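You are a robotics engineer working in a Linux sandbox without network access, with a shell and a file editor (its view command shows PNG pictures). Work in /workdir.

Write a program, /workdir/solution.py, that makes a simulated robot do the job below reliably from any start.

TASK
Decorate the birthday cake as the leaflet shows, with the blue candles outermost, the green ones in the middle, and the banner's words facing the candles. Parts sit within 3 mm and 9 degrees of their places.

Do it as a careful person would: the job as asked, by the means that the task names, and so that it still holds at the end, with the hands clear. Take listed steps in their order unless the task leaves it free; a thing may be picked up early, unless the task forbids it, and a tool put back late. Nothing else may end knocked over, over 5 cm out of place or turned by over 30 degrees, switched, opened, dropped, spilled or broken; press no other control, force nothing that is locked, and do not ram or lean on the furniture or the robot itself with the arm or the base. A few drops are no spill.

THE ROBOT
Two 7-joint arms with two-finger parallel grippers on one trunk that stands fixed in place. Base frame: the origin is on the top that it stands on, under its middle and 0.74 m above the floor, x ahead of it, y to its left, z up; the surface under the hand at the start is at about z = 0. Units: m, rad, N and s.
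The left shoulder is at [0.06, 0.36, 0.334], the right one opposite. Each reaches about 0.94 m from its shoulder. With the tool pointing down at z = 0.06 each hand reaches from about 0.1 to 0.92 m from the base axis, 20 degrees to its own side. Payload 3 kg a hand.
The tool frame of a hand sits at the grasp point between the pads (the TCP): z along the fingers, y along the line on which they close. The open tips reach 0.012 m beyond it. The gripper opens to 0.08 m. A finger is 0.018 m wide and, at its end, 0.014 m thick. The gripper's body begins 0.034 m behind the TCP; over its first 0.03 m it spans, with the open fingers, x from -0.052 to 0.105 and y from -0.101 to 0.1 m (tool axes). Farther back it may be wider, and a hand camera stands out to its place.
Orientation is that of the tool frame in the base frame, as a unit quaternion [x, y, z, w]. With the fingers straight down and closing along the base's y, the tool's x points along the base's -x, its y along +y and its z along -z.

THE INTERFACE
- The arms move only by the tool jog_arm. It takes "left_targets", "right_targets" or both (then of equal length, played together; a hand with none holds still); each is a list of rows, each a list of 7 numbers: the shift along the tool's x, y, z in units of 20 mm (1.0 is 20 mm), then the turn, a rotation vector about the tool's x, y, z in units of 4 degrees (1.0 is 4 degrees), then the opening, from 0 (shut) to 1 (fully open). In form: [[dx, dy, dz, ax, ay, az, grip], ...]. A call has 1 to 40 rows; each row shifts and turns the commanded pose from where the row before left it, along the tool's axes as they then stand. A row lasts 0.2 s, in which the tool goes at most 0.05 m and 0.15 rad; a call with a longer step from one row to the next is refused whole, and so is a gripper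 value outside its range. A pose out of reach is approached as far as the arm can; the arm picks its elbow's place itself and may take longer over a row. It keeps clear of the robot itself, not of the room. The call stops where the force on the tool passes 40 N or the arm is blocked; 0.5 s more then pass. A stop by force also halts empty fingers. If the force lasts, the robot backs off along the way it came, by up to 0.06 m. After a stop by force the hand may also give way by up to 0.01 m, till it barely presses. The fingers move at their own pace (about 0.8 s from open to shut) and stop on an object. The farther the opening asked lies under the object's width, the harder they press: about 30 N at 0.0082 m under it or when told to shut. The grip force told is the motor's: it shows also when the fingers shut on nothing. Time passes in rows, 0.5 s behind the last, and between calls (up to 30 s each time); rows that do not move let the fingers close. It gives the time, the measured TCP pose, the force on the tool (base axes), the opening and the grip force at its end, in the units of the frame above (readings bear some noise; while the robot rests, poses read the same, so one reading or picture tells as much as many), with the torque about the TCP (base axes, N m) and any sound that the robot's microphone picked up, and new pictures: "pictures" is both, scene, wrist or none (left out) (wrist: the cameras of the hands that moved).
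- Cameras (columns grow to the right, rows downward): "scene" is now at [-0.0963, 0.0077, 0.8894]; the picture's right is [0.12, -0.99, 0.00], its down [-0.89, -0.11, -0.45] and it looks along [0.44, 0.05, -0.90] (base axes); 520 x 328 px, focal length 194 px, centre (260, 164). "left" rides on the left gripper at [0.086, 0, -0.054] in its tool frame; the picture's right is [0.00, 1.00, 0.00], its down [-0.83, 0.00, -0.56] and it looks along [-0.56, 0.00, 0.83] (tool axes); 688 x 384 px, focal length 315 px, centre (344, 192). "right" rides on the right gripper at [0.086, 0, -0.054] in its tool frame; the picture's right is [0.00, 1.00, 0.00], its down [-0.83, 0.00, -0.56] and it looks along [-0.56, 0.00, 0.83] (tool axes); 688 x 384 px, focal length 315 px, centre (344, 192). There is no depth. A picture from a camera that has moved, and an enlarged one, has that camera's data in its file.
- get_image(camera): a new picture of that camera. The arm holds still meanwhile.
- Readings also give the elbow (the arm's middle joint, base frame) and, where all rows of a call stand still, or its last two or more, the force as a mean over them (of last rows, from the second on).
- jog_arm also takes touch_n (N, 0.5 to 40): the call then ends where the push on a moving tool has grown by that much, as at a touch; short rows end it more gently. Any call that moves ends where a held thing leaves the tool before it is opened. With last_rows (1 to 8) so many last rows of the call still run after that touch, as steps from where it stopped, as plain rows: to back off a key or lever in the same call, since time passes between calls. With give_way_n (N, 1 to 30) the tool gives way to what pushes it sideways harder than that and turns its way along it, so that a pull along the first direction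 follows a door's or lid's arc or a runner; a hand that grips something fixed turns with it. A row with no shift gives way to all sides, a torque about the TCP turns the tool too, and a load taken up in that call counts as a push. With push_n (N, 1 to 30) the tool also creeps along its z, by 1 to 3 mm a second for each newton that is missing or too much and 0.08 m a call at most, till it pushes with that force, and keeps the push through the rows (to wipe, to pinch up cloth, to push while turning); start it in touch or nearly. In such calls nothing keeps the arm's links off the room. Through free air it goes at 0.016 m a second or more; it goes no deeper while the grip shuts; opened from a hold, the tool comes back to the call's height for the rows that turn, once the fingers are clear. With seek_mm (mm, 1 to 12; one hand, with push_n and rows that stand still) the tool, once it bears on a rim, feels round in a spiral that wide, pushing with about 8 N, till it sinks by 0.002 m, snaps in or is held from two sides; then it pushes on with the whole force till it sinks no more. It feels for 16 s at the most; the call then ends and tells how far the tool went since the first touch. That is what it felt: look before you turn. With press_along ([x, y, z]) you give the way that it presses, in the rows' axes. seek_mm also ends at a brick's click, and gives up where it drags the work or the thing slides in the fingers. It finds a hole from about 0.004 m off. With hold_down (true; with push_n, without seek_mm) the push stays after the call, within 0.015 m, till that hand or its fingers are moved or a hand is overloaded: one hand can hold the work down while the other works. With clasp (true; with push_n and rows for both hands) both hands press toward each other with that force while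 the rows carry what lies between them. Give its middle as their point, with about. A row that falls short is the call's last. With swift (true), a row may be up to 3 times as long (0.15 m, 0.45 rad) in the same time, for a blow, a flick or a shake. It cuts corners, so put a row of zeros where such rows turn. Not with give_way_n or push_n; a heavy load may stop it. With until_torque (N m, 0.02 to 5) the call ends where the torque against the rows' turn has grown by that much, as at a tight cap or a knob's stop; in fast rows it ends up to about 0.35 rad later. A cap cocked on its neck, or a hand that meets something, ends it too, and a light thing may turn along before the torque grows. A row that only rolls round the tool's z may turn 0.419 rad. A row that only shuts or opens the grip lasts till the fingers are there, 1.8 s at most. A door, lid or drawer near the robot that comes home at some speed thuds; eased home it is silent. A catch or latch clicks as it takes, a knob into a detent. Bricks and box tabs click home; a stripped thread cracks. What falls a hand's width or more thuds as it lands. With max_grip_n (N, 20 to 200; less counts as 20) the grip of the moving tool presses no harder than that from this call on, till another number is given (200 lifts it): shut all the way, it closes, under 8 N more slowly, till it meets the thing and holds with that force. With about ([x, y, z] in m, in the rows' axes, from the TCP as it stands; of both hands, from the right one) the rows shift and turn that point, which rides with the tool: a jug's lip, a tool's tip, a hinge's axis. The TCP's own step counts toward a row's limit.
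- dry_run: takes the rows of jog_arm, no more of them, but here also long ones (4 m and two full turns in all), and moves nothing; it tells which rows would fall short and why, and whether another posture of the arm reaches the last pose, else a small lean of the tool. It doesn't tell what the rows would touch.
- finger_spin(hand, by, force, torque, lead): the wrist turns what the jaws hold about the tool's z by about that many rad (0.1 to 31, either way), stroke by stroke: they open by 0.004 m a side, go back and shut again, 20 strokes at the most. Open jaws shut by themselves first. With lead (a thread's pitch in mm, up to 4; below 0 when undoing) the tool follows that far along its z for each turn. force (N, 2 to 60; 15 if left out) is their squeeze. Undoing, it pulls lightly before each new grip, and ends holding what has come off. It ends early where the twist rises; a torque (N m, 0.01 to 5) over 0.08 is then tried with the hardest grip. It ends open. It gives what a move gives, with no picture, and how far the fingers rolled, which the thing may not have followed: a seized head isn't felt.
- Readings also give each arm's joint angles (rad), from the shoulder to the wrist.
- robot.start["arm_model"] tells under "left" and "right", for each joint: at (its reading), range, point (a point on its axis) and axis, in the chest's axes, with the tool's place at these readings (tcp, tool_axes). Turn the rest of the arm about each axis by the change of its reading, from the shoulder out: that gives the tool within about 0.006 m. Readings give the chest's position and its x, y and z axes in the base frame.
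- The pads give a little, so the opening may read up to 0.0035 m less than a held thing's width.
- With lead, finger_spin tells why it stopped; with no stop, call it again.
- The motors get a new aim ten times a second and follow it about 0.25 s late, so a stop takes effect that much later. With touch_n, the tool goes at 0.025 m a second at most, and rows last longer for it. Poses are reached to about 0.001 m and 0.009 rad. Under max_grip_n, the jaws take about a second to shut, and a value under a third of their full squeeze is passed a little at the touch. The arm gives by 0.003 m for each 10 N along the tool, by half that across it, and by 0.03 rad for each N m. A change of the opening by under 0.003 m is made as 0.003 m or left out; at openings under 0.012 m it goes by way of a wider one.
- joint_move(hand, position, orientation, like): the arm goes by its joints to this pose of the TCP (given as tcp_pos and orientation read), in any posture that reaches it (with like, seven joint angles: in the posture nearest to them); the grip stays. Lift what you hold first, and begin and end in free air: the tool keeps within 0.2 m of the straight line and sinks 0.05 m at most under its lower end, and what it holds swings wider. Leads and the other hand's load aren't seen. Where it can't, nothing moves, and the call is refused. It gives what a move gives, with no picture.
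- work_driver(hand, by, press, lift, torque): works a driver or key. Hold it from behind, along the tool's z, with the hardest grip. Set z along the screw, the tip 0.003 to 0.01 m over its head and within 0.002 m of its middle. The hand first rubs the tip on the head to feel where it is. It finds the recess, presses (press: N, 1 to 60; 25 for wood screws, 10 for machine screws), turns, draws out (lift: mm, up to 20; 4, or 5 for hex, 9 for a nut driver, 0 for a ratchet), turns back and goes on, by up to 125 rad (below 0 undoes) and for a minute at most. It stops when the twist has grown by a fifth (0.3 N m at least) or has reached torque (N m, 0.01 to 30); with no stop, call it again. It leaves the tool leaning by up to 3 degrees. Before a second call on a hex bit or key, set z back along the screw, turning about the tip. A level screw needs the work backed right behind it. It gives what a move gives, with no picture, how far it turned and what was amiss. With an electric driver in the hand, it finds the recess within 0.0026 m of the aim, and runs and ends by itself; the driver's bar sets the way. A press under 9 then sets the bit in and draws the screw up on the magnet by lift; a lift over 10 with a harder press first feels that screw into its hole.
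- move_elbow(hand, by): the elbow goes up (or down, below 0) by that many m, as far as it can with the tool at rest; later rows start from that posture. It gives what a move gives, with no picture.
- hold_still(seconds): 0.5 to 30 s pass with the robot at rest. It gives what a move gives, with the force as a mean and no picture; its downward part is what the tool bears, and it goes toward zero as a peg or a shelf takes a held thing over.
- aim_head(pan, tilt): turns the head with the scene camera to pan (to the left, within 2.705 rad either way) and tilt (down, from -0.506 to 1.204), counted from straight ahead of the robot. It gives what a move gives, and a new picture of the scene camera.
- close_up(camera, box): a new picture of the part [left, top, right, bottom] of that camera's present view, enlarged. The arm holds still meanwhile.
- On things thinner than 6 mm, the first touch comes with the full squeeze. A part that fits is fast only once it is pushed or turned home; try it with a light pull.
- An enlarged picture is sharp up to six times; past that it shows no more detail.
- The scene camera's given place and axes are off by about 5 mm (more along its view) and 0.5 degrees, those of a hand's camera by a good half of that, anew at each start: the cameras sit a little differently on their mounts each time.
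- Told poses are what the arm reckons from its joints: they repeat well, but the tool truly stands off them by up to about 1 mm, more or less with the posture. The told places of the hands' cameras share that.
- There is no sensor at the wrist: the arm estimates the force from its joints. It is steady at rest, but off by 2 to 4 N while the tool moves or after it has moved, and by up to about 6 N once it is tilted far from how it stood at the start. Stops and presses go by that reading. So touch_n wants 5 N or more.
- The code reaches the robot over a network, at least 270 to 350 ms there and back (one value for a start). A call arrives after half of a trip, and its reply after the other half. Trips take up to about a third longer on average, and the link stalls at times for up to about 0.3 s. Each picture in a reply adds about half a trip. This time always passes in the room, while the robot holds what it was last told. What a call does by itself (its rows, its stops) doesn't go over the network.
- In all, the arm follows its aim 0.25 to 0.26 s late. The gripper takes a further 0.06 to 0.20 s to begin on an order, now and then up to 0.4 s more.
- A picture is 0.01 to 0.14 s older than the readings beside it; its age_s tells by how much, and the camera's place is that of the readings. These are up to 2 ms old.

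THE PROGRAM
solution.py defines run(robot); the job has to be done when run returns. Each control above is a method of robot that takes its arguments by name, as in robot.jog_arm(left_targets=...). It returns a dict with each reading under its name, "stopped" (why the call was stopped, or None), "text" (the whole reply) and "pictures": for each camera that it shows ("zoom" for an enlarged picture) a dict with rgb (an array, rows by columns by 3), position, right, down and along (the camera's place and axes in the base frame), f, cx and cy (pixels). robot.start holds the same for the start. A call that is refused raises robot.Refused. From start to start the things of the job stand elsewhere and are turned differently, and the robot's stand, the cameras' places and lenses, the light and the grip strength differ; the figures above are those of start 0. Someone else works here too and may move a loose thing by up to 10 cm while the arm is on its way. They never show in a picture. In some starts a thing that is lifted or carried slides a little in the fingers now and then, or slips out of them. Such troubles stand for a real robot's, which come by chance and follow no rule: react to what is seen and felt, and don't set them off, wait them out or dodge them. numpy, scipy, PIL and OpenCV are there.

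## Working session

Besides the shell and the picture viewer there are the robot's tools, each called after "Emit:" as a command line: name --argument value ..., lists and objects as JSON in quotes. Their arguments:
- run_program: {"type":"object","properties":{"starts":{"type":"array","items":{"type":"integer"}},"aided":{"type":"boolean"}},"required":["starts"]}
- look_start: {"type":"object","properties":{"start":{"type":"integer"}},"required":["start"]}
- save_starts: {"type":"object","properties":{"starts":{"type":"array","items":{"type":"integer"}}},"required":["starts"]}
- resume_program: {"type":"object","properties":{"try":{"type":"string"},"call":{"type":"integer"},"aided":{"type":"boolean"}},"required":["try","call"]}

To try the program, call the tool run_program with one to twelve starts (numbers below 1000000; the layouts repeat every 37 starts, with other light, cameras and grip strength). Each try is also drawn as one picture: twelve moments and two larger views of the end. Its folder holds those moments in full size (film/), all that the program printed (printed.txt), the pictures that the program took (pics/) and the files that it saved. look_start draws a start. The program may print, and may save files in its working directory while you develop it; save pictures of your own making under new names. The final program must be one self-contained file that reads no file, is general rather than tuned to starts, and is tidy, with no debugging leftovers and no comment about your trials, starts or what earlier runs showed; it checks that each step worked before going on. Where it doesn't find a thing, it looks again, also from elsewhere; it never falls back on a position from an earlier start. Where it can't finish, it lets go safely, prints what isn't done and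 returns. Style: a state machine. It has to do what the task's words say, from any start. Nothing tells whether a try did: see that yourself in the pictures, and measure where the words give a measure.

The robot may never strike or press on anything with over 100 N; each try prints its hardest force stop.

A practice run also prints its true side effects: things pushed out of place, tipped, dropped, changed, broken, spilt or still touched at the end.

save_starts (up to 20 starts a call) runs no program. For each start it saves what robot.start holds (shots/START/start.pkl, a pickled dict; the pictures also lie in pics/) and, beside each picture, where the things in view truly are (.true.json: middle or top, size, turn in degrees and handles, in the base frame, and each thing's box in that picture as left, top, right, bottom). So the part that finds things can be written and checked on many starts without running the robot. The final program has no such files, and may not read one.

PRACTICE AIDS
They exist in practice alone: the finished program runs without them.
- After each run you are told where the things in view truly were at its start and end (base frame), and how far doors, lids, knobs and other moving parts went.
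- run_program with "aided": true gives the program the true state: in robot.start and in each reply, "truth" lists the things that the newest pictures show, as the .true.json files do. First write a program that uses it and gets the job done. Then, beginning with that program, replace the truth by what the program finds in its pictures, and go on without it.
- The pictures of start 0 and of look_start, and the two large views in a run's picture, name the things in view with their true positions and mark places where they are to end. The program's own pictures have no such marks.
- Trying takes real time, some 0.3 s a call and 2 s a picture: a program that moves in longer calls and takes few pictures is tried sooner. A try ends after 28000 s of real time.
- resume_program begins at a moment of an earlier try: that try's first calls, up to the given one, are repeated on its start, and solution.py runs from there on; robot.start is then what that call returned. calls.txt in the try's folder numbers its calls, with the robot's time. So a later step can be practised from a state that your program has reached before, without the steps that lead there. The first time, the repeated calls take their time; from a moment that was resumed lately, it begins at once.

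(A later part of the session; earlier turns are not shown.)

View /workdir/v/a.png

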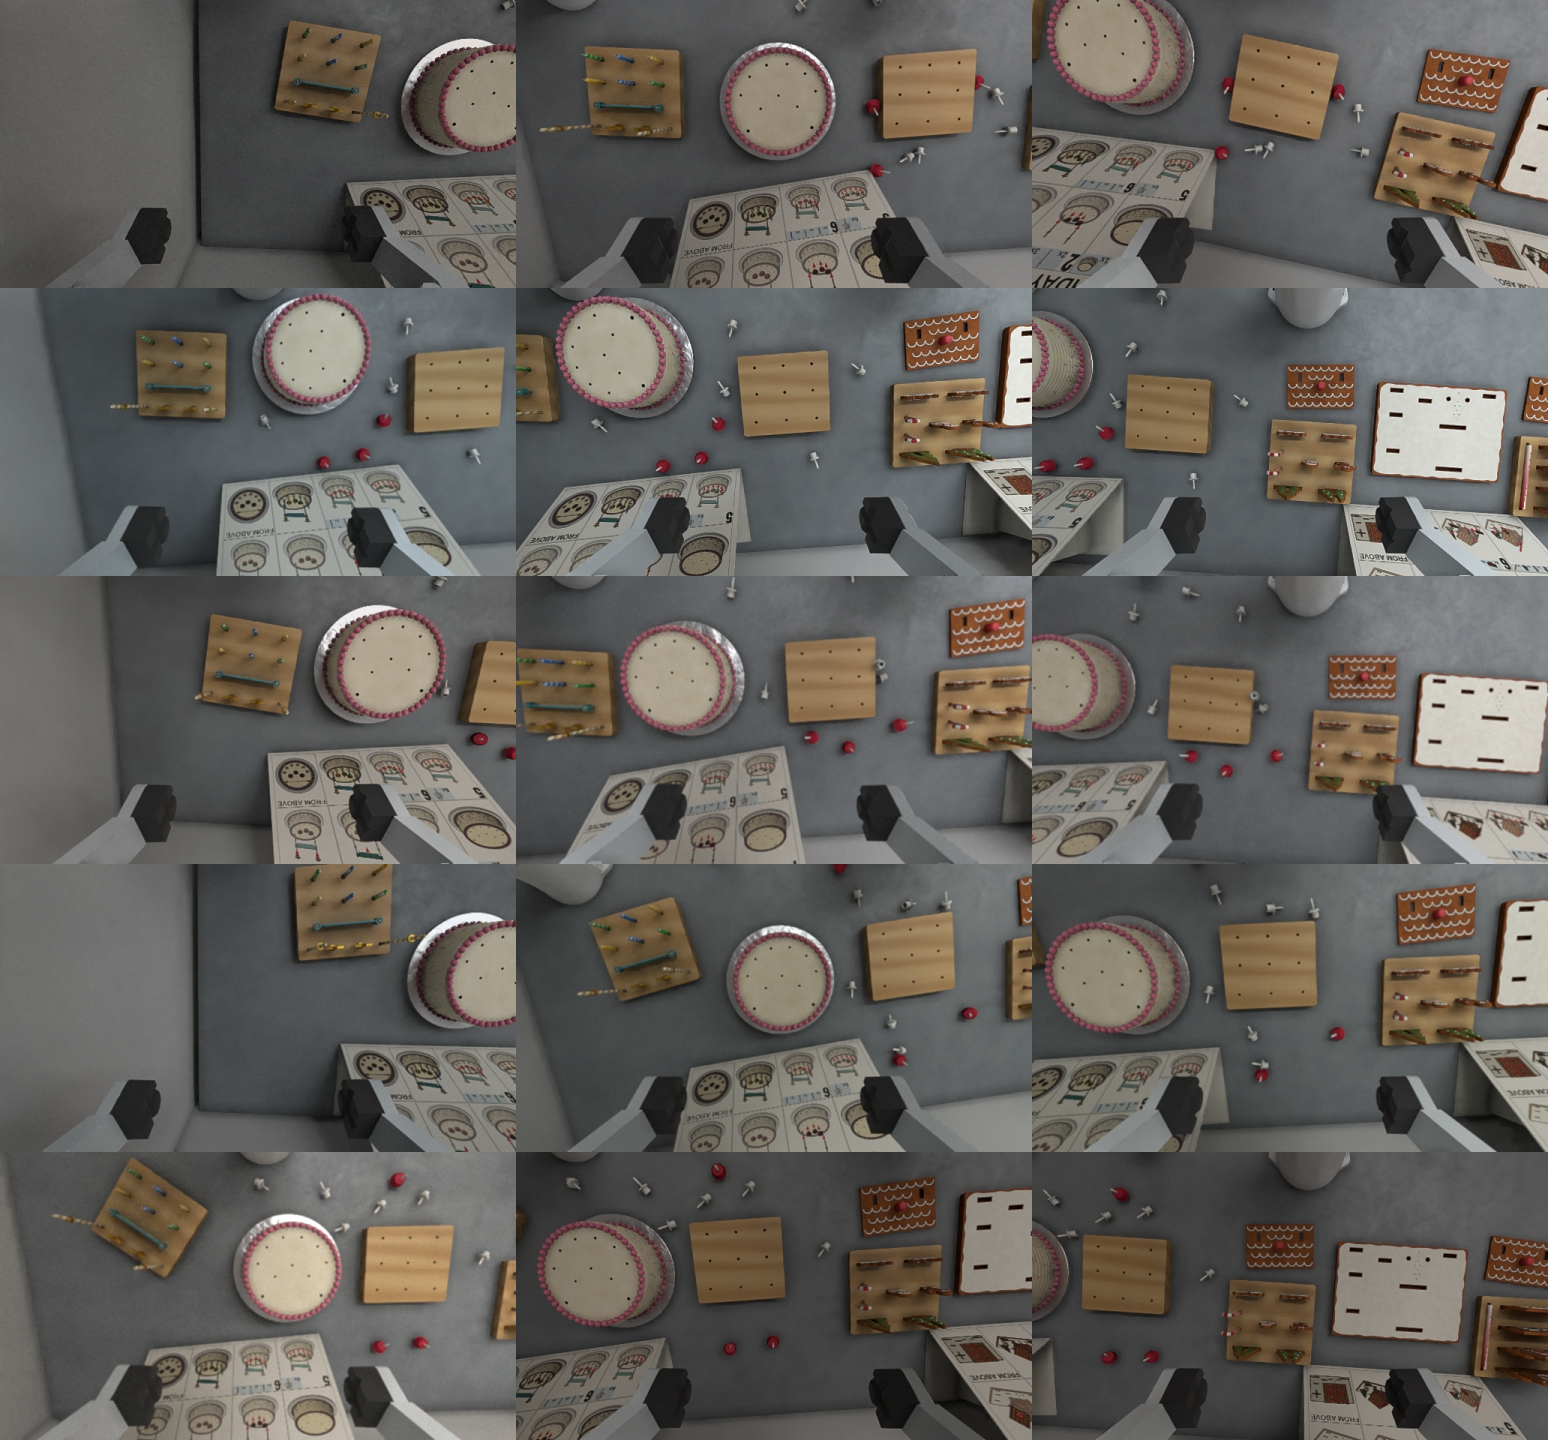

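```bash
cd /workdir; ls; wc -l src/*.py dev/*.py; cat src/a_geom.py src/b_arm.py
```

```text
dev
pics
runs
shots
solution.py
src
start0
v
   138 src/a_geom.py
   107 src/b_arm.py
   247 src/c_space.py
   173 src/d_body.py
   210 src/e_fit.py
   875 dev/_all.py
    57 dev/ba.py
    19 dev/fk0.py
    75 dev/kin.py
    38 dev/lib.py
     7 dev/meas.py
    12 dev/mont.py
    27 dev/p1.py
    47 dev/p2.py
    27 dev/p3.py
    48 dev/p4.py
    25 dev/p5.py
    11 dev/pk.py
    29 dev/probe2.py
    44 dev/probe3.py
    39 dev/probe_lib.py
     9 dev/rec.py
    23 dev/t_dim.py
    21 dev/t_fit.py
    19 dev/t_jog.py
    11 dev/t_pad.py
    33 dev/t_pad2.py
    39 dev/t_pad3.py
  2410 total
"""Decorates the birthday cake as its leaflet shows.

The order is the leaflet's: roses and posts, banner, stars, candle holders, candles.
Loose parts are picked up by the spike and passed to the other hand, which takes the head.
Each part is lined up with its seat in the cameras of both hands before it is lowered.
Lengths are in metres and angles in radians, in the robot's base frame unless said otherwise.
"""
from dataclasses import dataclass, field
from functools import cached_property

import cv2
import numpy as np
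from scipy import ndimage
from scipy.optimize import least_squares
from scipy.spatial import ConvexHull
from scipy.spatial.transform import Rotation

MM = 0.001
DEG = np.pi / 180
EX, EY, UP = np.eye(3)
TOOL_DOWN = np.diag([-1.0, 1.0, -1.0])


class Trouble(Exception):
    """A step did not work; the state machine decides how to go on."""


# ---------------------------------------------------------------- geometry

def dot(a, b):
    return np.sum(a * b, axis=-1)


def norm(v):
    return np.sqrt(dot(v, v))


def unit(v):
    v = np.asarray(v, float)
    return v / np.maximum(norm(v), 1e-12)[..., None]


def angle_between(a, b):
    return np.arccos(np.clip(dot(unit(a), unit(b)), -1, 1))


def wrap(angle):
    return (angle + np.pi) % (2 * np.pi) - np.pi


def rotation(vector):
    vector = np.asarray(vector, float)
    return Rotation.from_rotvec(vector.reshape(-1, 3)).as_matrix().reshape(vector.shape + (3,))


def turn(axis, angle):
    return rotation(np.asarray(angle, float)[..., None] * axis)


def rotation_vector(matrix):
    return Rotation.from_matrix(matrix.reshape(-1, 3, 3)).as_rotvec().reshape(matrix.shape[:-1])


def swing(a, b):
    """The smallest rotation that takes direction a to direction b."""
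    axis = np.cross(a, b)
    axis = np.where(norm(axis)[..., None] < 1e-9, np.cross(a, [0.6, 0.48, 0.64]), axis)
    return turn(unit(axis), angle_between(a, b))


def grid(*axes):
    return [a.ravel() for a in np.meshgrid(*axes, indexing="ij")]


def circle(count):
    return np.arange(count) * 2 * np.pi / count


def heading(angle):
    return np.stack([np.cos(angle), np.sin(angle), np.zeros_like(angle)], -1)


class Pose:
    """One rigid pose, or an array of them."""

    def __init__(self, p=(0, 0, 0), R=np.eye(3)):
        p, R = np.asarray(p, float), np.asarray(R, float)
        shape = np.broadcast_shapes(p.shape[:-1], R.shape[:-2])
        self.p = np.array(np.broadcast_to(p, shape + (3,)))
        self.R = np.array(np.broadcast_to(R, shape + (3, 3)))

    x = property(lambda self: self.R[..., 0])
    y = property(lambda self: self.R[..., 1])
    z = property(lambda self: self.R[..., 2])
    yaw = property(lambda self: np.arctan2(self.R[..., 1, 0], self.R[..., 0, 0]))

    def __getitem__(self, index):
        return Pose(self.p[index], self.R[index])

    def __matmul__(self, other):
        return Pose(self.p + (self.R @ other.p[..., None])[..., 0], self.R @ other.R)

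    def inverse(self):
        back = np.swapaxes(self.R, -1, -2)
        return Pose(-(back @ self.p[..., None])[..., 0], back)

    def shifted(self, by):
        return Pose(self.p + by, self.R)

    def to_world(self, points):
        return points @ np.swapaxes(self.R, -1, -2) + self.p[..., None, :]

    def to_local(self, points):
        return (points - self.p[..., None, :]) @ self.R

    def at(self, *point):
        return self.p + self.R @ np.array(point, float)

    def gap_to(self, other):
        """The distance and the angle between two poses."""
        cosine = (np.sum(self.R * other.R, axis=(-1, -2)) - 1) / 2
        return norm(self.p - other.p), np.arccos(np.clip(cosine, -1, 1))

    def toward(self, other, share):
        share = np.asarray(share, float)[..., None]
        spin = rotation_vector(other.R @ self.R.T)
        return Pose(self.p + share * (other.p - self.p), rotation(share * spin) @ self.R)


def flat_pose(x, y, yaw):
    return Pose(np.stack([x, y, np.zeros_like(x)], -1), turn(UP, yaw))


def join(poses):
    return Pose(np.concatenate([a.p.reshape(-1, 3) for a in poses]),
                np.concatenate([a.R.reshape(-1, 3, 3) for a in poses]))


# ---------------------------------------------------------------- the arms

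HANDS = ("left", "right")
OTHER = {"left": "right", "right": "left"}
SIDE = {"left": 1.0, "right": -1.0}
SHOULDER = {hand: np.array([0.06, 0.36 * SIDE[hand], 0.334]) for hand in HANDS}
LINKS = ((0, 0, 0), (0, 0, -1), (0, 0.316, 1), (0.0825, 0, 1),
         (-0.0825, 0.384, -1), (0, 0, 1), (0.088, 0, 1))  # offset, length, quarter twists
WRIST_TO_TOOL = 0.207
JOINT_LOW = np.array([-2.862, -1.727, -2.862, 0.105, -2.862, -0.575, -3.647])
JOINT_HIGH = np.array([2.862, 1.727, 2.862, 3.036, 2.862, 3.124, 2.076])
FULL_OPENING = 0.08


def link_poses(hand, q):
    """The frames of the seven links and of the tool, along the last array axis."""
    mirror = -SIDE[hand]
    angles = q * np.array([mirror, 1, mirror, -1, mirror, -1, mirror]) + np.pi * (np.arange(7) == 5)
    x, y, z, p = (np.broadcast_to(v, q.shape[:-1] + (3,)) for v in (EX, EY, UP, SHOULDER[hand]))
    places, axes = [], []
    for i, (offset, length, twist) in enumerate(LINKS):
        if twist:
            y, z = twist * z, -twist * y
        p = p + offset * x + length * z
        c, s = np.cos(angles[..., i, None]), np.sin(angles[..., i, None])
        x, y = c * x + s * y, c * y - s * x
        places.append(p)
        axes.append(np.stack([x, y, z], -1))
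    places.append(p + WRIST_TO_TOOL * z)
    axes.append(np.stack([-x, -y, z], -1))
    return Pose(np.stack(places, -2), np.stack(axes, -3))


def tool_pose(hand, q):
    links = link_poses(hand, q)
    return Pose(links.p[..., 7, :], links.R[..., 7, :, :])


def elbow_swivel(hand, q):
    """How far the elbow is swung from its highest place, about the shoulder-wrist line."""
    links = link_poses(hand, q)
    line, elbow = unit(links.p[..., 4, :] - SHOULDER[hand]), links.p[..., 3, :] - SHOULDER[hand]
    top = unit(UP - line[..., 2:] * line)
    return np.arctan2(dot(elbow, np.cross(line, top)), dot(elbow, top))


def natural_wrist(hand, tool):
    """The flange's place from the shoulder, and the usual direction of the last link's offset."""
    flange = tool.p - WRIST_TO_TOOL * tool.z - SHOULDER[hand]
    lean = unit(flange) - 0.7 * UP
    return flange, unit(lean - dot(lean, tool.z)[..., None] * tool.z)


def twist_of(hand, q):
    """The arm's free motion as one number: the elbow's swivel plus the wrist's turn round the tool."""
    links, tool = link_poses(hand, q), tool_pose(hand, q)
    _, usual = natural_wrist(hand, tool)
    offset = links.x[..., 5, :]
    return elbow_swivel(hand, q) + np.arctan2(dot(offset, np.cross(usual, tool.z)), dot(offset, usual))


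def joints_for(hand, tool, twist):
    """Inverse kinematics for a given twist (see twist_of); NaN where the pose is out of reach."""
    flange, usual = natural_wrist(hand, tool)
    z7, sideways = tool.z, np.cross(usual, tool.z)
    upper, lower = np.hypot(0.316, 0.0825), np.hypot(0.384, 0.0825)
    twist = np.asarray(twist, float)[..., None] + 0 * flange[..., :1]
    spin, before = 0.3 * twist, None
    for _ in range(9):
        x6 = np.cos(spin) * usual + np.sin(spin) * sideways
        wrist = flange - 0.088 * x6
        reach = norm(wrist)[..., None]
        line = wrist / reach
        top = unit(UP - line[..., 2:] * line)
        out = np.cos(twist - spin) * top + np.sin(twist - spin) * np.cross(line, top)
        cosine = np.clip((upper ** 2 + reach ** 2 - lower ** 2) / (2 * upper * reach), -1, 1)
        elbow = cosine * line + np.sqrt(1 - cosine ** 2) * out
        z4, z6 = np.cross(line, out), np.cross(z7, x6)
        forearm = unit(wrist - upper * elbow)
        z5 = (0.384 * forearm - 0.0825 * np.cross(z4, forearm)) / lower
        skew = dot(z5, z6)[..., None]
        slope = 1.5 if before is None else (skew - before[1]) / (spin - before[0] + 1e-12)
        before = spin, skew
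        spin = spin - np.clip(skew / np.maximum(slope, 0.2), -0.5, 0.5)
    z3 = (0.316 * elbow + 0.0825 * np.cross(z4, elbow)) / upper
    x3 = np.cross(z3, z4)
    q1, q2 = np.arctan2(z3[..., 1], z3[..., 0]), np.arccos(np.clip(z3[..., 2], -1, 1))
    z2 = heading(q1 + np.pi / 2)
    q3 = np.arctan2(dot(x3, z2), dot(x3, np.cross(z2, z3)))
    flip = np.abs(q3) > np.pi / 2
    q1, q2, q3 = wrap(q1 + flip * np.pi), np.where(flip, -q2, q2), wrap(q3 + flip * np.pi)
    q4 = np.arctan2(dot(z5, x3), dot(z5, z3)) % (2 * np.pi)
    q5 = np.arctan2(dot(z6, np.cross(z5, z4)), dot(z6, z4))
    q6 = np.arctan2(dot(z5, x6), dot(z5, z7))
    mirror = -SIDE[hand]
    q7 = wrap(mirror * np.arctan2(-dot(tool.x, z6), -dot(tool.x, x6)) + np.pi / 4) - np.pi / 4
    q = np.stack([mirror * q1, q2, mirror * q3, q4, mirror * q5, q6, q7], -1)
    failed = (np.abs(skew[..., 0]) > 1e-3) | (reach[..., 0] > upper + lower - 0.004)
    return np.where(failed[..., None], np.nan, q)


def joint_room(q):
    """The distance to the nearest joint limit or stretched posture; negative when out of reach."""
    room = np.minimum(q - JOINT_LOW, JOINT_HIGH - q).min(-1)
    return np.nan_to_num(np.minimum(room, q[..., 3] - 0.6), nan=-1.0)
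```

```bash
cd /workdir; cat src/c_space.py src/d_body.py
```

```text
# ---------------------------------------------------------------- free space

# Balls round the links: link, centre in the link's frame, radius.
ARM_BALLS = np.array([
    (0, 0, -.08, 0, .065), (0, 0, -.03, 0, .065), (0, 0, 0, -.12, .065), (0, 0, 0, -.18, .065),
    (1, 0, 0, .03, .065), (1, 0, 0, .08, .065), (1, 0, -.12, 0, .065), (1, 0, -.17, 0, .065),
    (2, 0, 0, -.06, .06), (2, 0, 0, -.1, .065), (2, .08, .06, 0, .06), (2, .08, .02, 0, .06),
    (3, 0, 0, .02, .06), (3, 0, 0, .06, .06), (3, -.08, .095, 0, .065), (3, -.08, .06, 0, .06),
    (4, 0, 0, -.22, .065), (4, 0, .05, -.18, .055), (4, 0, .08, -.13, .04), (4, 0, .09, -.08, .04),
    (4, 0, .035, 0, .06), (4, 0, .08, 0, .06),
    (5, 0, 0, 0, .058), (5, .085, .035, 0, .055), (5, .085, -.01, 0, .055), (5, .04, .01, 0, .055)])
# Boxes round the hand without its fingers: lower and upper corner in the tool's frame.
HAND_BOXES = MM * np.array([
    ((-22, -103, -58), (22, 103, -31)), ((-33, -105, -112), (33, 105, -58)),
    ((-55, -19, -84), (-28, 19, -43)), ((67, -16, -86), (108, 16, -47)),
    ((25, -8, -99), (72, 8, -64)), ((-48, -48, -170), (48, 48, -108)),
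    ((-26, -103, -152), (26, 103, -110))])


def hand_boxes(opening):
    g = opening / 2 / MM
    finger = MM * np.array([((-9, g, -6), (9, g + 14.5, 8)), ((-6, g, 8), (6, g + 14.5, 12)),
                            ((-10.5, g + 6, -34), (10.5, g + 26, -12))])
    twin = finger.copy()
    twin[:, :, 1] = -finger[:, ::-1, 1]
    return np.concatenate([finger, twin, HAND_BOXES])


def box_distance(points, low, high):
    beyond = np.maximum(low - points, points - high)
    x, y, z = beyond[..., 0], beyond[..., 1], beyond[..., 2]
    outside = np.sqrt(np.maximum(x, 0) ** 2 + np.maximum(y, 0) ** 2 + np.maximum(z, 0) ** 2)
    return outside + np.minimum(np.maximum(np.maximum(x, y), z), 0)


def hand_distance(points, opening):
    """From points in the tool's frame to the hand."""
    return np.min([box_distance(points, *box) for box in hand_boxes(opening)], axis=0)


def box_edges(boxes, step):
    """Points along the edges of boxes."""
    points = []
    for low, high in boxes:
        counts = np.ceil((high - low) / step).astype(int) + 1
        lattice = np.stack(grid(*map(np.linspace, low, high, counts)), -1)
        points.append(lattice[(np.isclose(lattice, low) | np.isclose(lattice, high)).sum(1) >= 2])
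    return np.concatenate(points)


HAND_EDGES = box_edges(HAND_BOXES, 0.035)


def hand_points(opening):
    return np.concatenate([box_edges(hand_boxes(opening)[:6], 0.03), HAND_EDGES])


def arm_balls(hand, q):
    links = link_poses(hand, q)
    index = ARM_BALLS[:, 0].astype(int)
    return links.p[..., index, :] + (links.R[..., index, :, :] @ ARM_BALLS[:, 1:4, None])[..., 0]


def with_radius(points, radius):
    return np.column_stack([points, np.broadcast_to(radius, len(points))])


def moved_balls(pose, balls):
    return with_radius(pose.to_world(balls[:, :3]), balls[:, 3])


NO_BALLS = np.zeros((0, 4))


@dataclass
class Space:
    """What one arm has to keep clear of."""
    low: np.ndarray  # the free room's corners
    high: np.ndarray
    drums: list = field(default_factory=list)  # x, y, radius and top of upright cylinders
    boxes: list = field(default_factory=list)  # pose, lower and upper corner
    balls: np.ndarray = field(default_factory=NO_BALLS.copy)

    def with_arm(self, hand, q, opening, load=NO_BALLS):
        tool = tool_pose(hand, q)
        balls = [self.balls, with_radius(arm_balls(hand, q), ARM_BALLS[:, 4] + 0.01),
                 with_radius(tool.to_world(hand_points(opening)), 0), moved_balls(tool, load)]
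        boxes = self.boxes + [(tool, *box) for box in hand_boxes(opening)]
        return Space(self.low, self.high, self.drums, boxes, np.concatenate(balls))

    def solid_distance(self, points):
        distance = np.minimum(points - self.low, self.high - points).min(-1)
        for x, y, radius, top in self.drums:
            side = np.hypot(points[..., 0] - x, points[..., 1] - y) - radius
            over = points[..., 2] - top
            outside = np.hypot(np.maximum(side, 0), np.maximum(over, 0))
            distance = np.minimum(distance, outside + np.minimum(np.maximum(side, over), 0))
        for pose, low, high in self.boxes:
            near = norm(points - pose.at(*(low + high) / 2)) < norm(high - low) / 2 + 0.11
            local = (points[near] - pose.p) @ pose.R
            distance[near] = np.minimum(distance[near], box_distance(local, low, high))
        return distance

    def distance(self, points):
        distance = self.solid_distance(points)
        if len(self.balls):
            centres = self.balls[:, :3]
            square = dot(points, points)[..., None] - 2 * points @ centres.T + dot(centres, centres)
            to_balls = np.sqrt(np.maximum(square, 0)) - self.balls[:, 3]
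            distance = np.minimum(distance, to_balls.min(-1))
        return distance

    def hand_clearance(self, tools, opening, load=NO_BALLS):
        """For an array of tool poses; clearances above 4 cm are not told apart."""
        clearance = np.minimum(self.solid_distance(tools.to_world(hand_points(opening))).min(-1), 0.04)
        local = tools.to_local(self.balls[:, :3])
        radius = np.broadcast_to(self.balls[:, 3], local.shape[:-1])
        near = norm(local + 0.07 * UP) < 0.18 + radius
        to_balls = np.ones(near.shape)
        to_balls[near] = hand_distance(local[near], opening) - radius[near]
        clearance = np.minimum(clearance, to_balls.min(-1, initial=1))
        if len(load):
            carried = self.distance(tools.to_world(load[:, :3])) - load[:, 3]
            clearance = np.minimum(clearance, carried.min(-1))
        return clearance

    def arm_clearance(self, hand, q, opening):
        """For an array of postures: the links against the room, and the hand against its own arm."""
        balls, radius = arm_balls(hand, q), ARM_BALLS[:, 4]
        clearance = (self.distance(balls[:, 6:]) - radius[6:] - 0.005).min(-1)
        own = hand_distance(tool_pose(hand, q).to_local(balls[:, :20]), opening) - radius[:20]
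        wrist = norm(balls[:, :8, None] - balls[:, None, 20:]) - radius[:8, None] - radius[20:]
        return np.minimum(clearance, np.minimum(own.min(-1), wrist.min((-1, -2))))

    def clearance(self, hand, q, opening, load=NO_BALLS):
        return np.minimum(self.hand_clearance(tool_pose(hand, q), opening, load),
                          self.arm_clearance(hand, q, opening))


# ---------------------------------------------------------------- planning

TWISTS = DEG * np.arange(-100, 101, 20)
JOINT_ROOM = 0.07
TRAVEL_CLEARANCE = 0.02


@dataclass
class Posture:
    """One candidate of a search, with the joint angles at each of its stations."""
    index: int
    q: np.ndarray
    cost: float


def postures(space, hand, stations, opening, cost=0.0, near=None, twists=TWISTS,
             load=NO_BALLS, least=0.3 * MM, most=12):
    """The cheapest candidates that the arm can take through all stations with one twist.

    Each station is an array of tool poses, with one entry for each candidate.
    """
    count = len(stations[0].p)
    index, twist = grid(np.arange(count), np.asarray(twists))
    cost = np.broadcast_to(cost, count)[index]
    q, room = np.zeros((len(index), 0, 7)), np.ones(len(index))
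    for station in stations:
        q = np.concatenate([q, joints_for(hand, station[index], twist)[:, None]], 1)
        room = np.minimum(room, joint_room(q[:, -1]))
        keep = (room > JOINT_ROOM) & (np.abs(q[:, -1, 3:] - q[:, 0, 3:]).max(-1) < 1.3)
        index, twist, cost, q, room = index[keep], twist[keep], cost[keep], q[keep], room[keep]
    cost = cost + 12 * np.maximum(0.3 - room, 0) ** 2
    cost = cost + 0.5 * elbow_swivel(hand, q[:, 0]) ** 2 + 0.1 * q[:, 0, 4] ** 2
    if near is not None:
        cost = cost + 0.15 * np.abs(q[:, 0] - near).max(-1)
    clearance = np.full(count, np.nan)
    found = {}
    order = np.argsort(cost)
    for start in range(0, len(order), 120):
        batch = order[start:start + 120]
        if len(found) >= most and cost[batch[0]] > min(p.cost for p in found.values()):
            break
        fresh = np.unique(index[batch][np.isnan(clearance[index[batch]])])
        if len(fresh):
            clearance[fresh] = np.min([space.hand_clearance(station[fresh], opening, load)
                                       for station in stations], axis=0)
        batch = batch[clearance[index[batch]] > least]
        if not len(batch):
            continue
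        arm = space.arm_clearance(hand, q[batch].reshape(-1, 7), opening).reshape(len(batch), -1).min(-1)
        for i, arm_gap in zip(batch, arm):
            tightness = max(1 - clearance[index[i]] / 0.012, 0) ** 2 + max(1 - arm_gap / 0.04, 0) ** 2
            best = found.get(index[i])
            if arm_gap > 0.005 and (best is None or cost[i] + tightness < best.cost):
                found[index[i]] = Posture(index[i], q[i], cost[i] + tightness)
    return sorted(found.values(), key=lambda posture: posture.cost)[:most]


def find_route(space, hand, start, goal, opening, load, rng):
    """Postures that lead from start to goal in straight joint moves, or None."""
    ends = np.array([start, goal])
    end_tools = tool_pose(hand, ends)
    end_gaps = space.clearance(hand, ends, opening, load)

    def is_clear(q):
        tools = tool_pose(hand, q)
        away = np.array([norm(tools.p - p) for p in end_tools.p])
        need = np.minimum((end_gaps[:, None] - MM + 0.1 * away).min(0), TRAVEL_CLEARANCE)
        return space.clearance(hand, q, opening, load) >= need

    def is_open(a, b):
        q = np.linspace(a, b, 3 + int(np.abs((b - a) * [2, 2, 2, 2, 1, 1, 0.5]).max() / 0.05))
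        path = tool_pose(hand, q).p
        chord = np.linspace(path[0], path[-1], len(path))
        if norm(path - chord).max() > 0.16 or path[:, 2].min() < chord[:, 2].min() - 0.035:
            return False
        return is_clear(q[::5]).all() and is_clear(q).all()

    if is_open(start, goal):
        return [goal]
    count = 90
    share = np.clip(rng.uniform(-0.3, 1.3, count), 0, 1)
    between = start + share[:, None] * (goal - start)
    spread = np.linspace(0.02, 0.2, count)[:, None]
    lifted = tool_pose(hand, between).shifted(spread * (rng.normal(size=(count, 3)) * 0.6 + UP))
    vias = joints_for(hand, lifted, twist_of(hand, between) * rng.uniform(0.3, 1.2, count))
    shaken = between + rng.normal(size=(count, 7)) * spread * 2.5
    vias = np.concatenate([vias, shaken])
    vias = vias[joint_room(vias) > JOINT_ROOM]
    vias = vias[is_clear(vias)] if len(vias) else vias
    vias = sorted(vias, key=lambda q: norm(q - start) + norm(q - goal))
    from_start, to_goal = [], []
    for via in vias[:70]:
        first, second = is_open(start, via), is_open(via, goal)
        if first and second:
            return [via, goal]
        if first or second:
            (from_start if first else to_goal).append(via)
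    pairs = [(a, b) for a in from_start for b in to_goal]
    pairs.sort(key=lambda pair: norm(pair[0] - start) + norm(pair[1] - pair[0]) + norm(goal - pair[1]))
    for a, b in pairs[:60]:
        if is_open(a, b):
            return [a, b, goal]
        middle = (a + b) / 2
        if is_open(a, middle) and is_open(middle, b):
            return [a, middle, b, goal]
    return None


# ---------------------------------------------------------------- cameras and motion

CAMERA_MOUNT = Pose((0.086, 0, -0.054), np.array([[0, -0.8267, -0.5627], [1, 0, 0], [0, -0.5627, 0.8267]]))
PICTURE_SIZE = np.array([688, 384])


EDGE_BINS = 12


class View:
    """A picture with the camera that took it, and what stood in its way."""

    def __init__(self, pose, f, centre, rgb=None):
        self.pose, self.f, self.centre, self.rgb = pose, f, np.asarray(centre, float), rgb
        self.size = PICTURE_SIZE if rgb is None else np.array(rgb.shape[1::-1])
        self.doubt = 0.8 * MM  # how far the picture may lie off
        self.screens = []  # shape and pose of things that may hide others

    def project(self, points):
        local = (points - self.pose.p) @ self.pose.R
        return self.centre + self.f * local[..., :2] / np.maximum(local[..., 2:], 1e-3)

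    def rays(self, pixels):
        flat = (np.asarray(pixels, float) - self.centre) / self.f
        return unit(np.concatenate([flat, np.ones_like(flat[..., :1])], -1) @ self.pose.R.T)

    def on_level(self, pixels, height):
        """Where the rays through pixels meet a level plane."""
        rays = self.rays(pixels)
        return self.pose.p + rays * ((height - self.pose.p[2]) / np.minimum(rays[..., 2], -1e-3))[..., None]

    def scale_at(self, point):
        """Pixels to the metre."""
        return self.f / max((point - self.pose.p) @ self.pose.z, 0.02)

    def contains(self, pixels, border=0):
        return ((pixels >= border) & (pixels <= self.size - 1 - border)).all(-1)

    def shows(self, points):
        seen = self.contains(self.project(points), 2)
        for shape, pose in self.screens:
            seen[seen] = ~shape.hides(pose.to_local(points[seen]), pose.inverse().at(*self.pose.p), 0.8 * MM)
        return seen

    def sample(self, image, pixels):
        flat = np.asarray(pixels, np.float32).reshape(len(pixels), -1, 2)
        values = cv2.remap(image, flat, None, cv2.INTER_LINEAR, borderMode=cv2.BORDER_REPLICATE)
        return values.reshape(pixels.shape[:-1] + image.shape[2:])

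    @cached_property
    def tensor(self):
        """The squared colour gradient (xx, xy, yy), in units of the picture's grain."""
        r, g, b = np.moveaxis(np.sqrt(self.rgb.astype(np.float32) + 10), -1, 0)
        tensor = 0
        for channel in (r + g + b, r - g, r + g - 2 * b):
            smooth = cv2.GaussianBlur(channel, (0, 0), 1.3)
            gx, gy = cv2.Sobel(smooth, -1, 1, 0), cv2.Sobel(smooth, -1, 0, 1)
            grain = max(1.48 * np.median(np.abs([gx[::3, ::3], gy[::3, ::3]])), 0.02)
            tensor = tensor + np.stack([gx * gx, gx * gy, gy * gy], -1) / np.float32(grain ** 2)
        return tensor

    @cached_property
    def edge_distance(self):
        """For each bin of directions, the distance in pixels to the nearest edge that runs that way."""
        xx, xy, yy = np.moveaxis(self.tensor, -1, 0)
        angle = np.arctan2(2 * xy, xx - yy) / 2
        strength = 10 * np.sqrt((xx + yy + np.hypot(xx - yy, 2 * xy)) / 2)
        edges = cv2.Canny(np.int16(strength * np.cos(angle)), np.int16(strength * np.sin(angle)),
                          38, 65, L2gradient=True) > 0
        edges &= strength > 1.2 * cv2.GaussianBlur(strength, (0, 0), 3) + 15
        apart = np.abs(wrap(2 * angle[edges] - circle(EDGE_BINS)[:, None])) / 2
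        clear = np.ones((EDGE_BINS,) + edges.shape, np.uint8)
        clear[:, edges] = apart > 15 * DEG
        return np.array([np.minimum(cv2.distanceTransform(c, cv2.DIST_L2, 3), 255) for c in clear], np.uint8)


def as_list(values):
    return [float(v) for v in values]


class Body:
    """The robot's controls, and what is known of its state."""

    def __init__(self, robot):
        self.robot = robot
        self.tool, self.q, self.opening, self.force = {}, {}, {}, {}
        self.read(robot.start)
        self.aim = dict(self.tool)  # the commanded poses
        self.grip = dict(self.opening)  # the commanded openings
        self.mount_error = {hand: Pose() for hand in HANDS}

    def read(self, reply):
        for hand in HANDS:
            if hand + "_tcp_pos" in reply:
                axes = Rotation.from_quat(reply[hand + "_orientation"]).as_matrix()
                self.tool[hand] = Pose(reply[hand + "_tcp_pos"], axes)
                self.q[hand] = np.array(reply[hand + "_joint angles"])
                self.opening[hand] = reply[hand + "_opening"]
                self.force[hand] = np.array(reply[hand + "_contact_force"])

    def jog(self, hand, *targets, speed=0.2, opening=None, **options):
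        """Moves along straight lines through the targets. Returns why it stopped early, or None."""
        if opening is not None:
            self.grip[hand] = opening
        grip = float(np.clip(self.grip[hand] / FULL_OPENING, 0, 1))
        poses = [self.aim[hand]]
        for target in targets or poses[:1]:
            distance, angle = poses[-1].gap_to(target)
            count = int(max(distance / min(0.2 * speed, 0.048), angle / 0.12)) + 1
            line = poses[-1].toward(target, np.arange(1, count + 1) / count)
            poses += [line[i] for i in range(count)]
        steps = [a.inverse() @ b for a, b in zip(poses, poses[1:])]
        rows = [as_list([*s.p / 0.02, *rotation_vector(s.R) / (4 * DEG), grip]) for s in steps]
        for first in range(0, len(rows), 40):
            reply = self.robot.jog_arm(**{hand + "_targets": rows[first:first + 40]}, **options)
            self.read(reply)
            self.aim[hand] = poses[min(first + 40, len(rows))]
            if reply["stopped"]:
                self.aim[hand] = self.tool[hand]
                return reply["stopped"]
        return None

    def joint_move(self, hand, q):
        target = tool_pose(hand, q)
        try:
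            reply = self.robot.joint_move(hand=hand, position=as_list(target.p), like=as_list(q),
                                          orientation=as_list(Rotation.from_matrix(target.R).as_quat()))
        except self.robot.Refused as refusal:
            raise Trouble(f"the {hand} arm refused a move: {refusal}") from refusal
        self.read(reply)
        self.aim[hand] = self.tool[hand] if reply["stopped"] else target
        if reply["stopped"]:
            raise Trouble(f"the {hand} arm was stopped on its way: {reply['stopped']}")

    def view_from(self, hand, picture):
        """The picture's own axes are fresher than the last reading; its place is taken from that reading."""
        axes = np.stack([picture["right"], picture["down"], picture["along"]], -1)
        self.tool[hand] = Pose(self.tool[hand].p, Rotation.from_matrix(axes).as_matrix() @ CAMERA_MOUNT.R.T)
        centre = np.array([picture["cx"], picture["cy"]]) - 0.5
        return View(self.camera(hand), picture["f"], centre, picture["rgb"])

    def camera(self, hand):
        return self.tool[hand] @ CAMERA_MOUNT @ self.mount_error[hand]

    def picture(self, hand, box=None):
        if box is None:
            return self.view_from(hand, self.robot.get_image(camera=hand)["pictures"][hand])
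        reply = self.robot.close_up(camera=hand, box=[int(round(v)) for v in box])
        return self.view_from(hand, reply["pictures"]["zoom"])

    def close_up(self, hand, points, margin):
        """An enlarged picture of the hand's camera that takes in the points and a margin round them."""
        lens = self.robot.start["pictures"][hand]
        view, size = View(self.camera(hand), lens["f"], (lens["cx"], lens["cy"])), PICTURE_SIZE
        points = np.atleast_2d(points)
        pixels = view.project(points)
        low, high = pixels.min(0), pixels.max(0)
        share = ((high - low + 2 * margin * view.scale_at(points.mean(0))) / size).max()
        half = np.clip(share, 1 / 6, 1) * size / 2
        middle = np.clip((low + high) / 2, half, size - half)
        return self.picture(hand, [*(middle - half), *(middle + half)])


def view_poses(target, eyes, rng, spread=0.7):
    """Tool poses that put the hand's camera at the eyes, with the target somewhere in its clear field."""
    count = len(eyes)
    ray = unit(np.stack([rng.uniform(-0.9, 0.9, count) * spread, rng.uniform(-0.6, 0.3, count) * spread,
                         np.ones(count)], -1))
    sight = unit(target - eyes)
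    axes = turn(sight, rng.uniform(-np.pi, np.pi, count)) @ swing(ray, sight)
    return Pose(eyes, axes) @ CAMERA_MOUNT.inverse()
```

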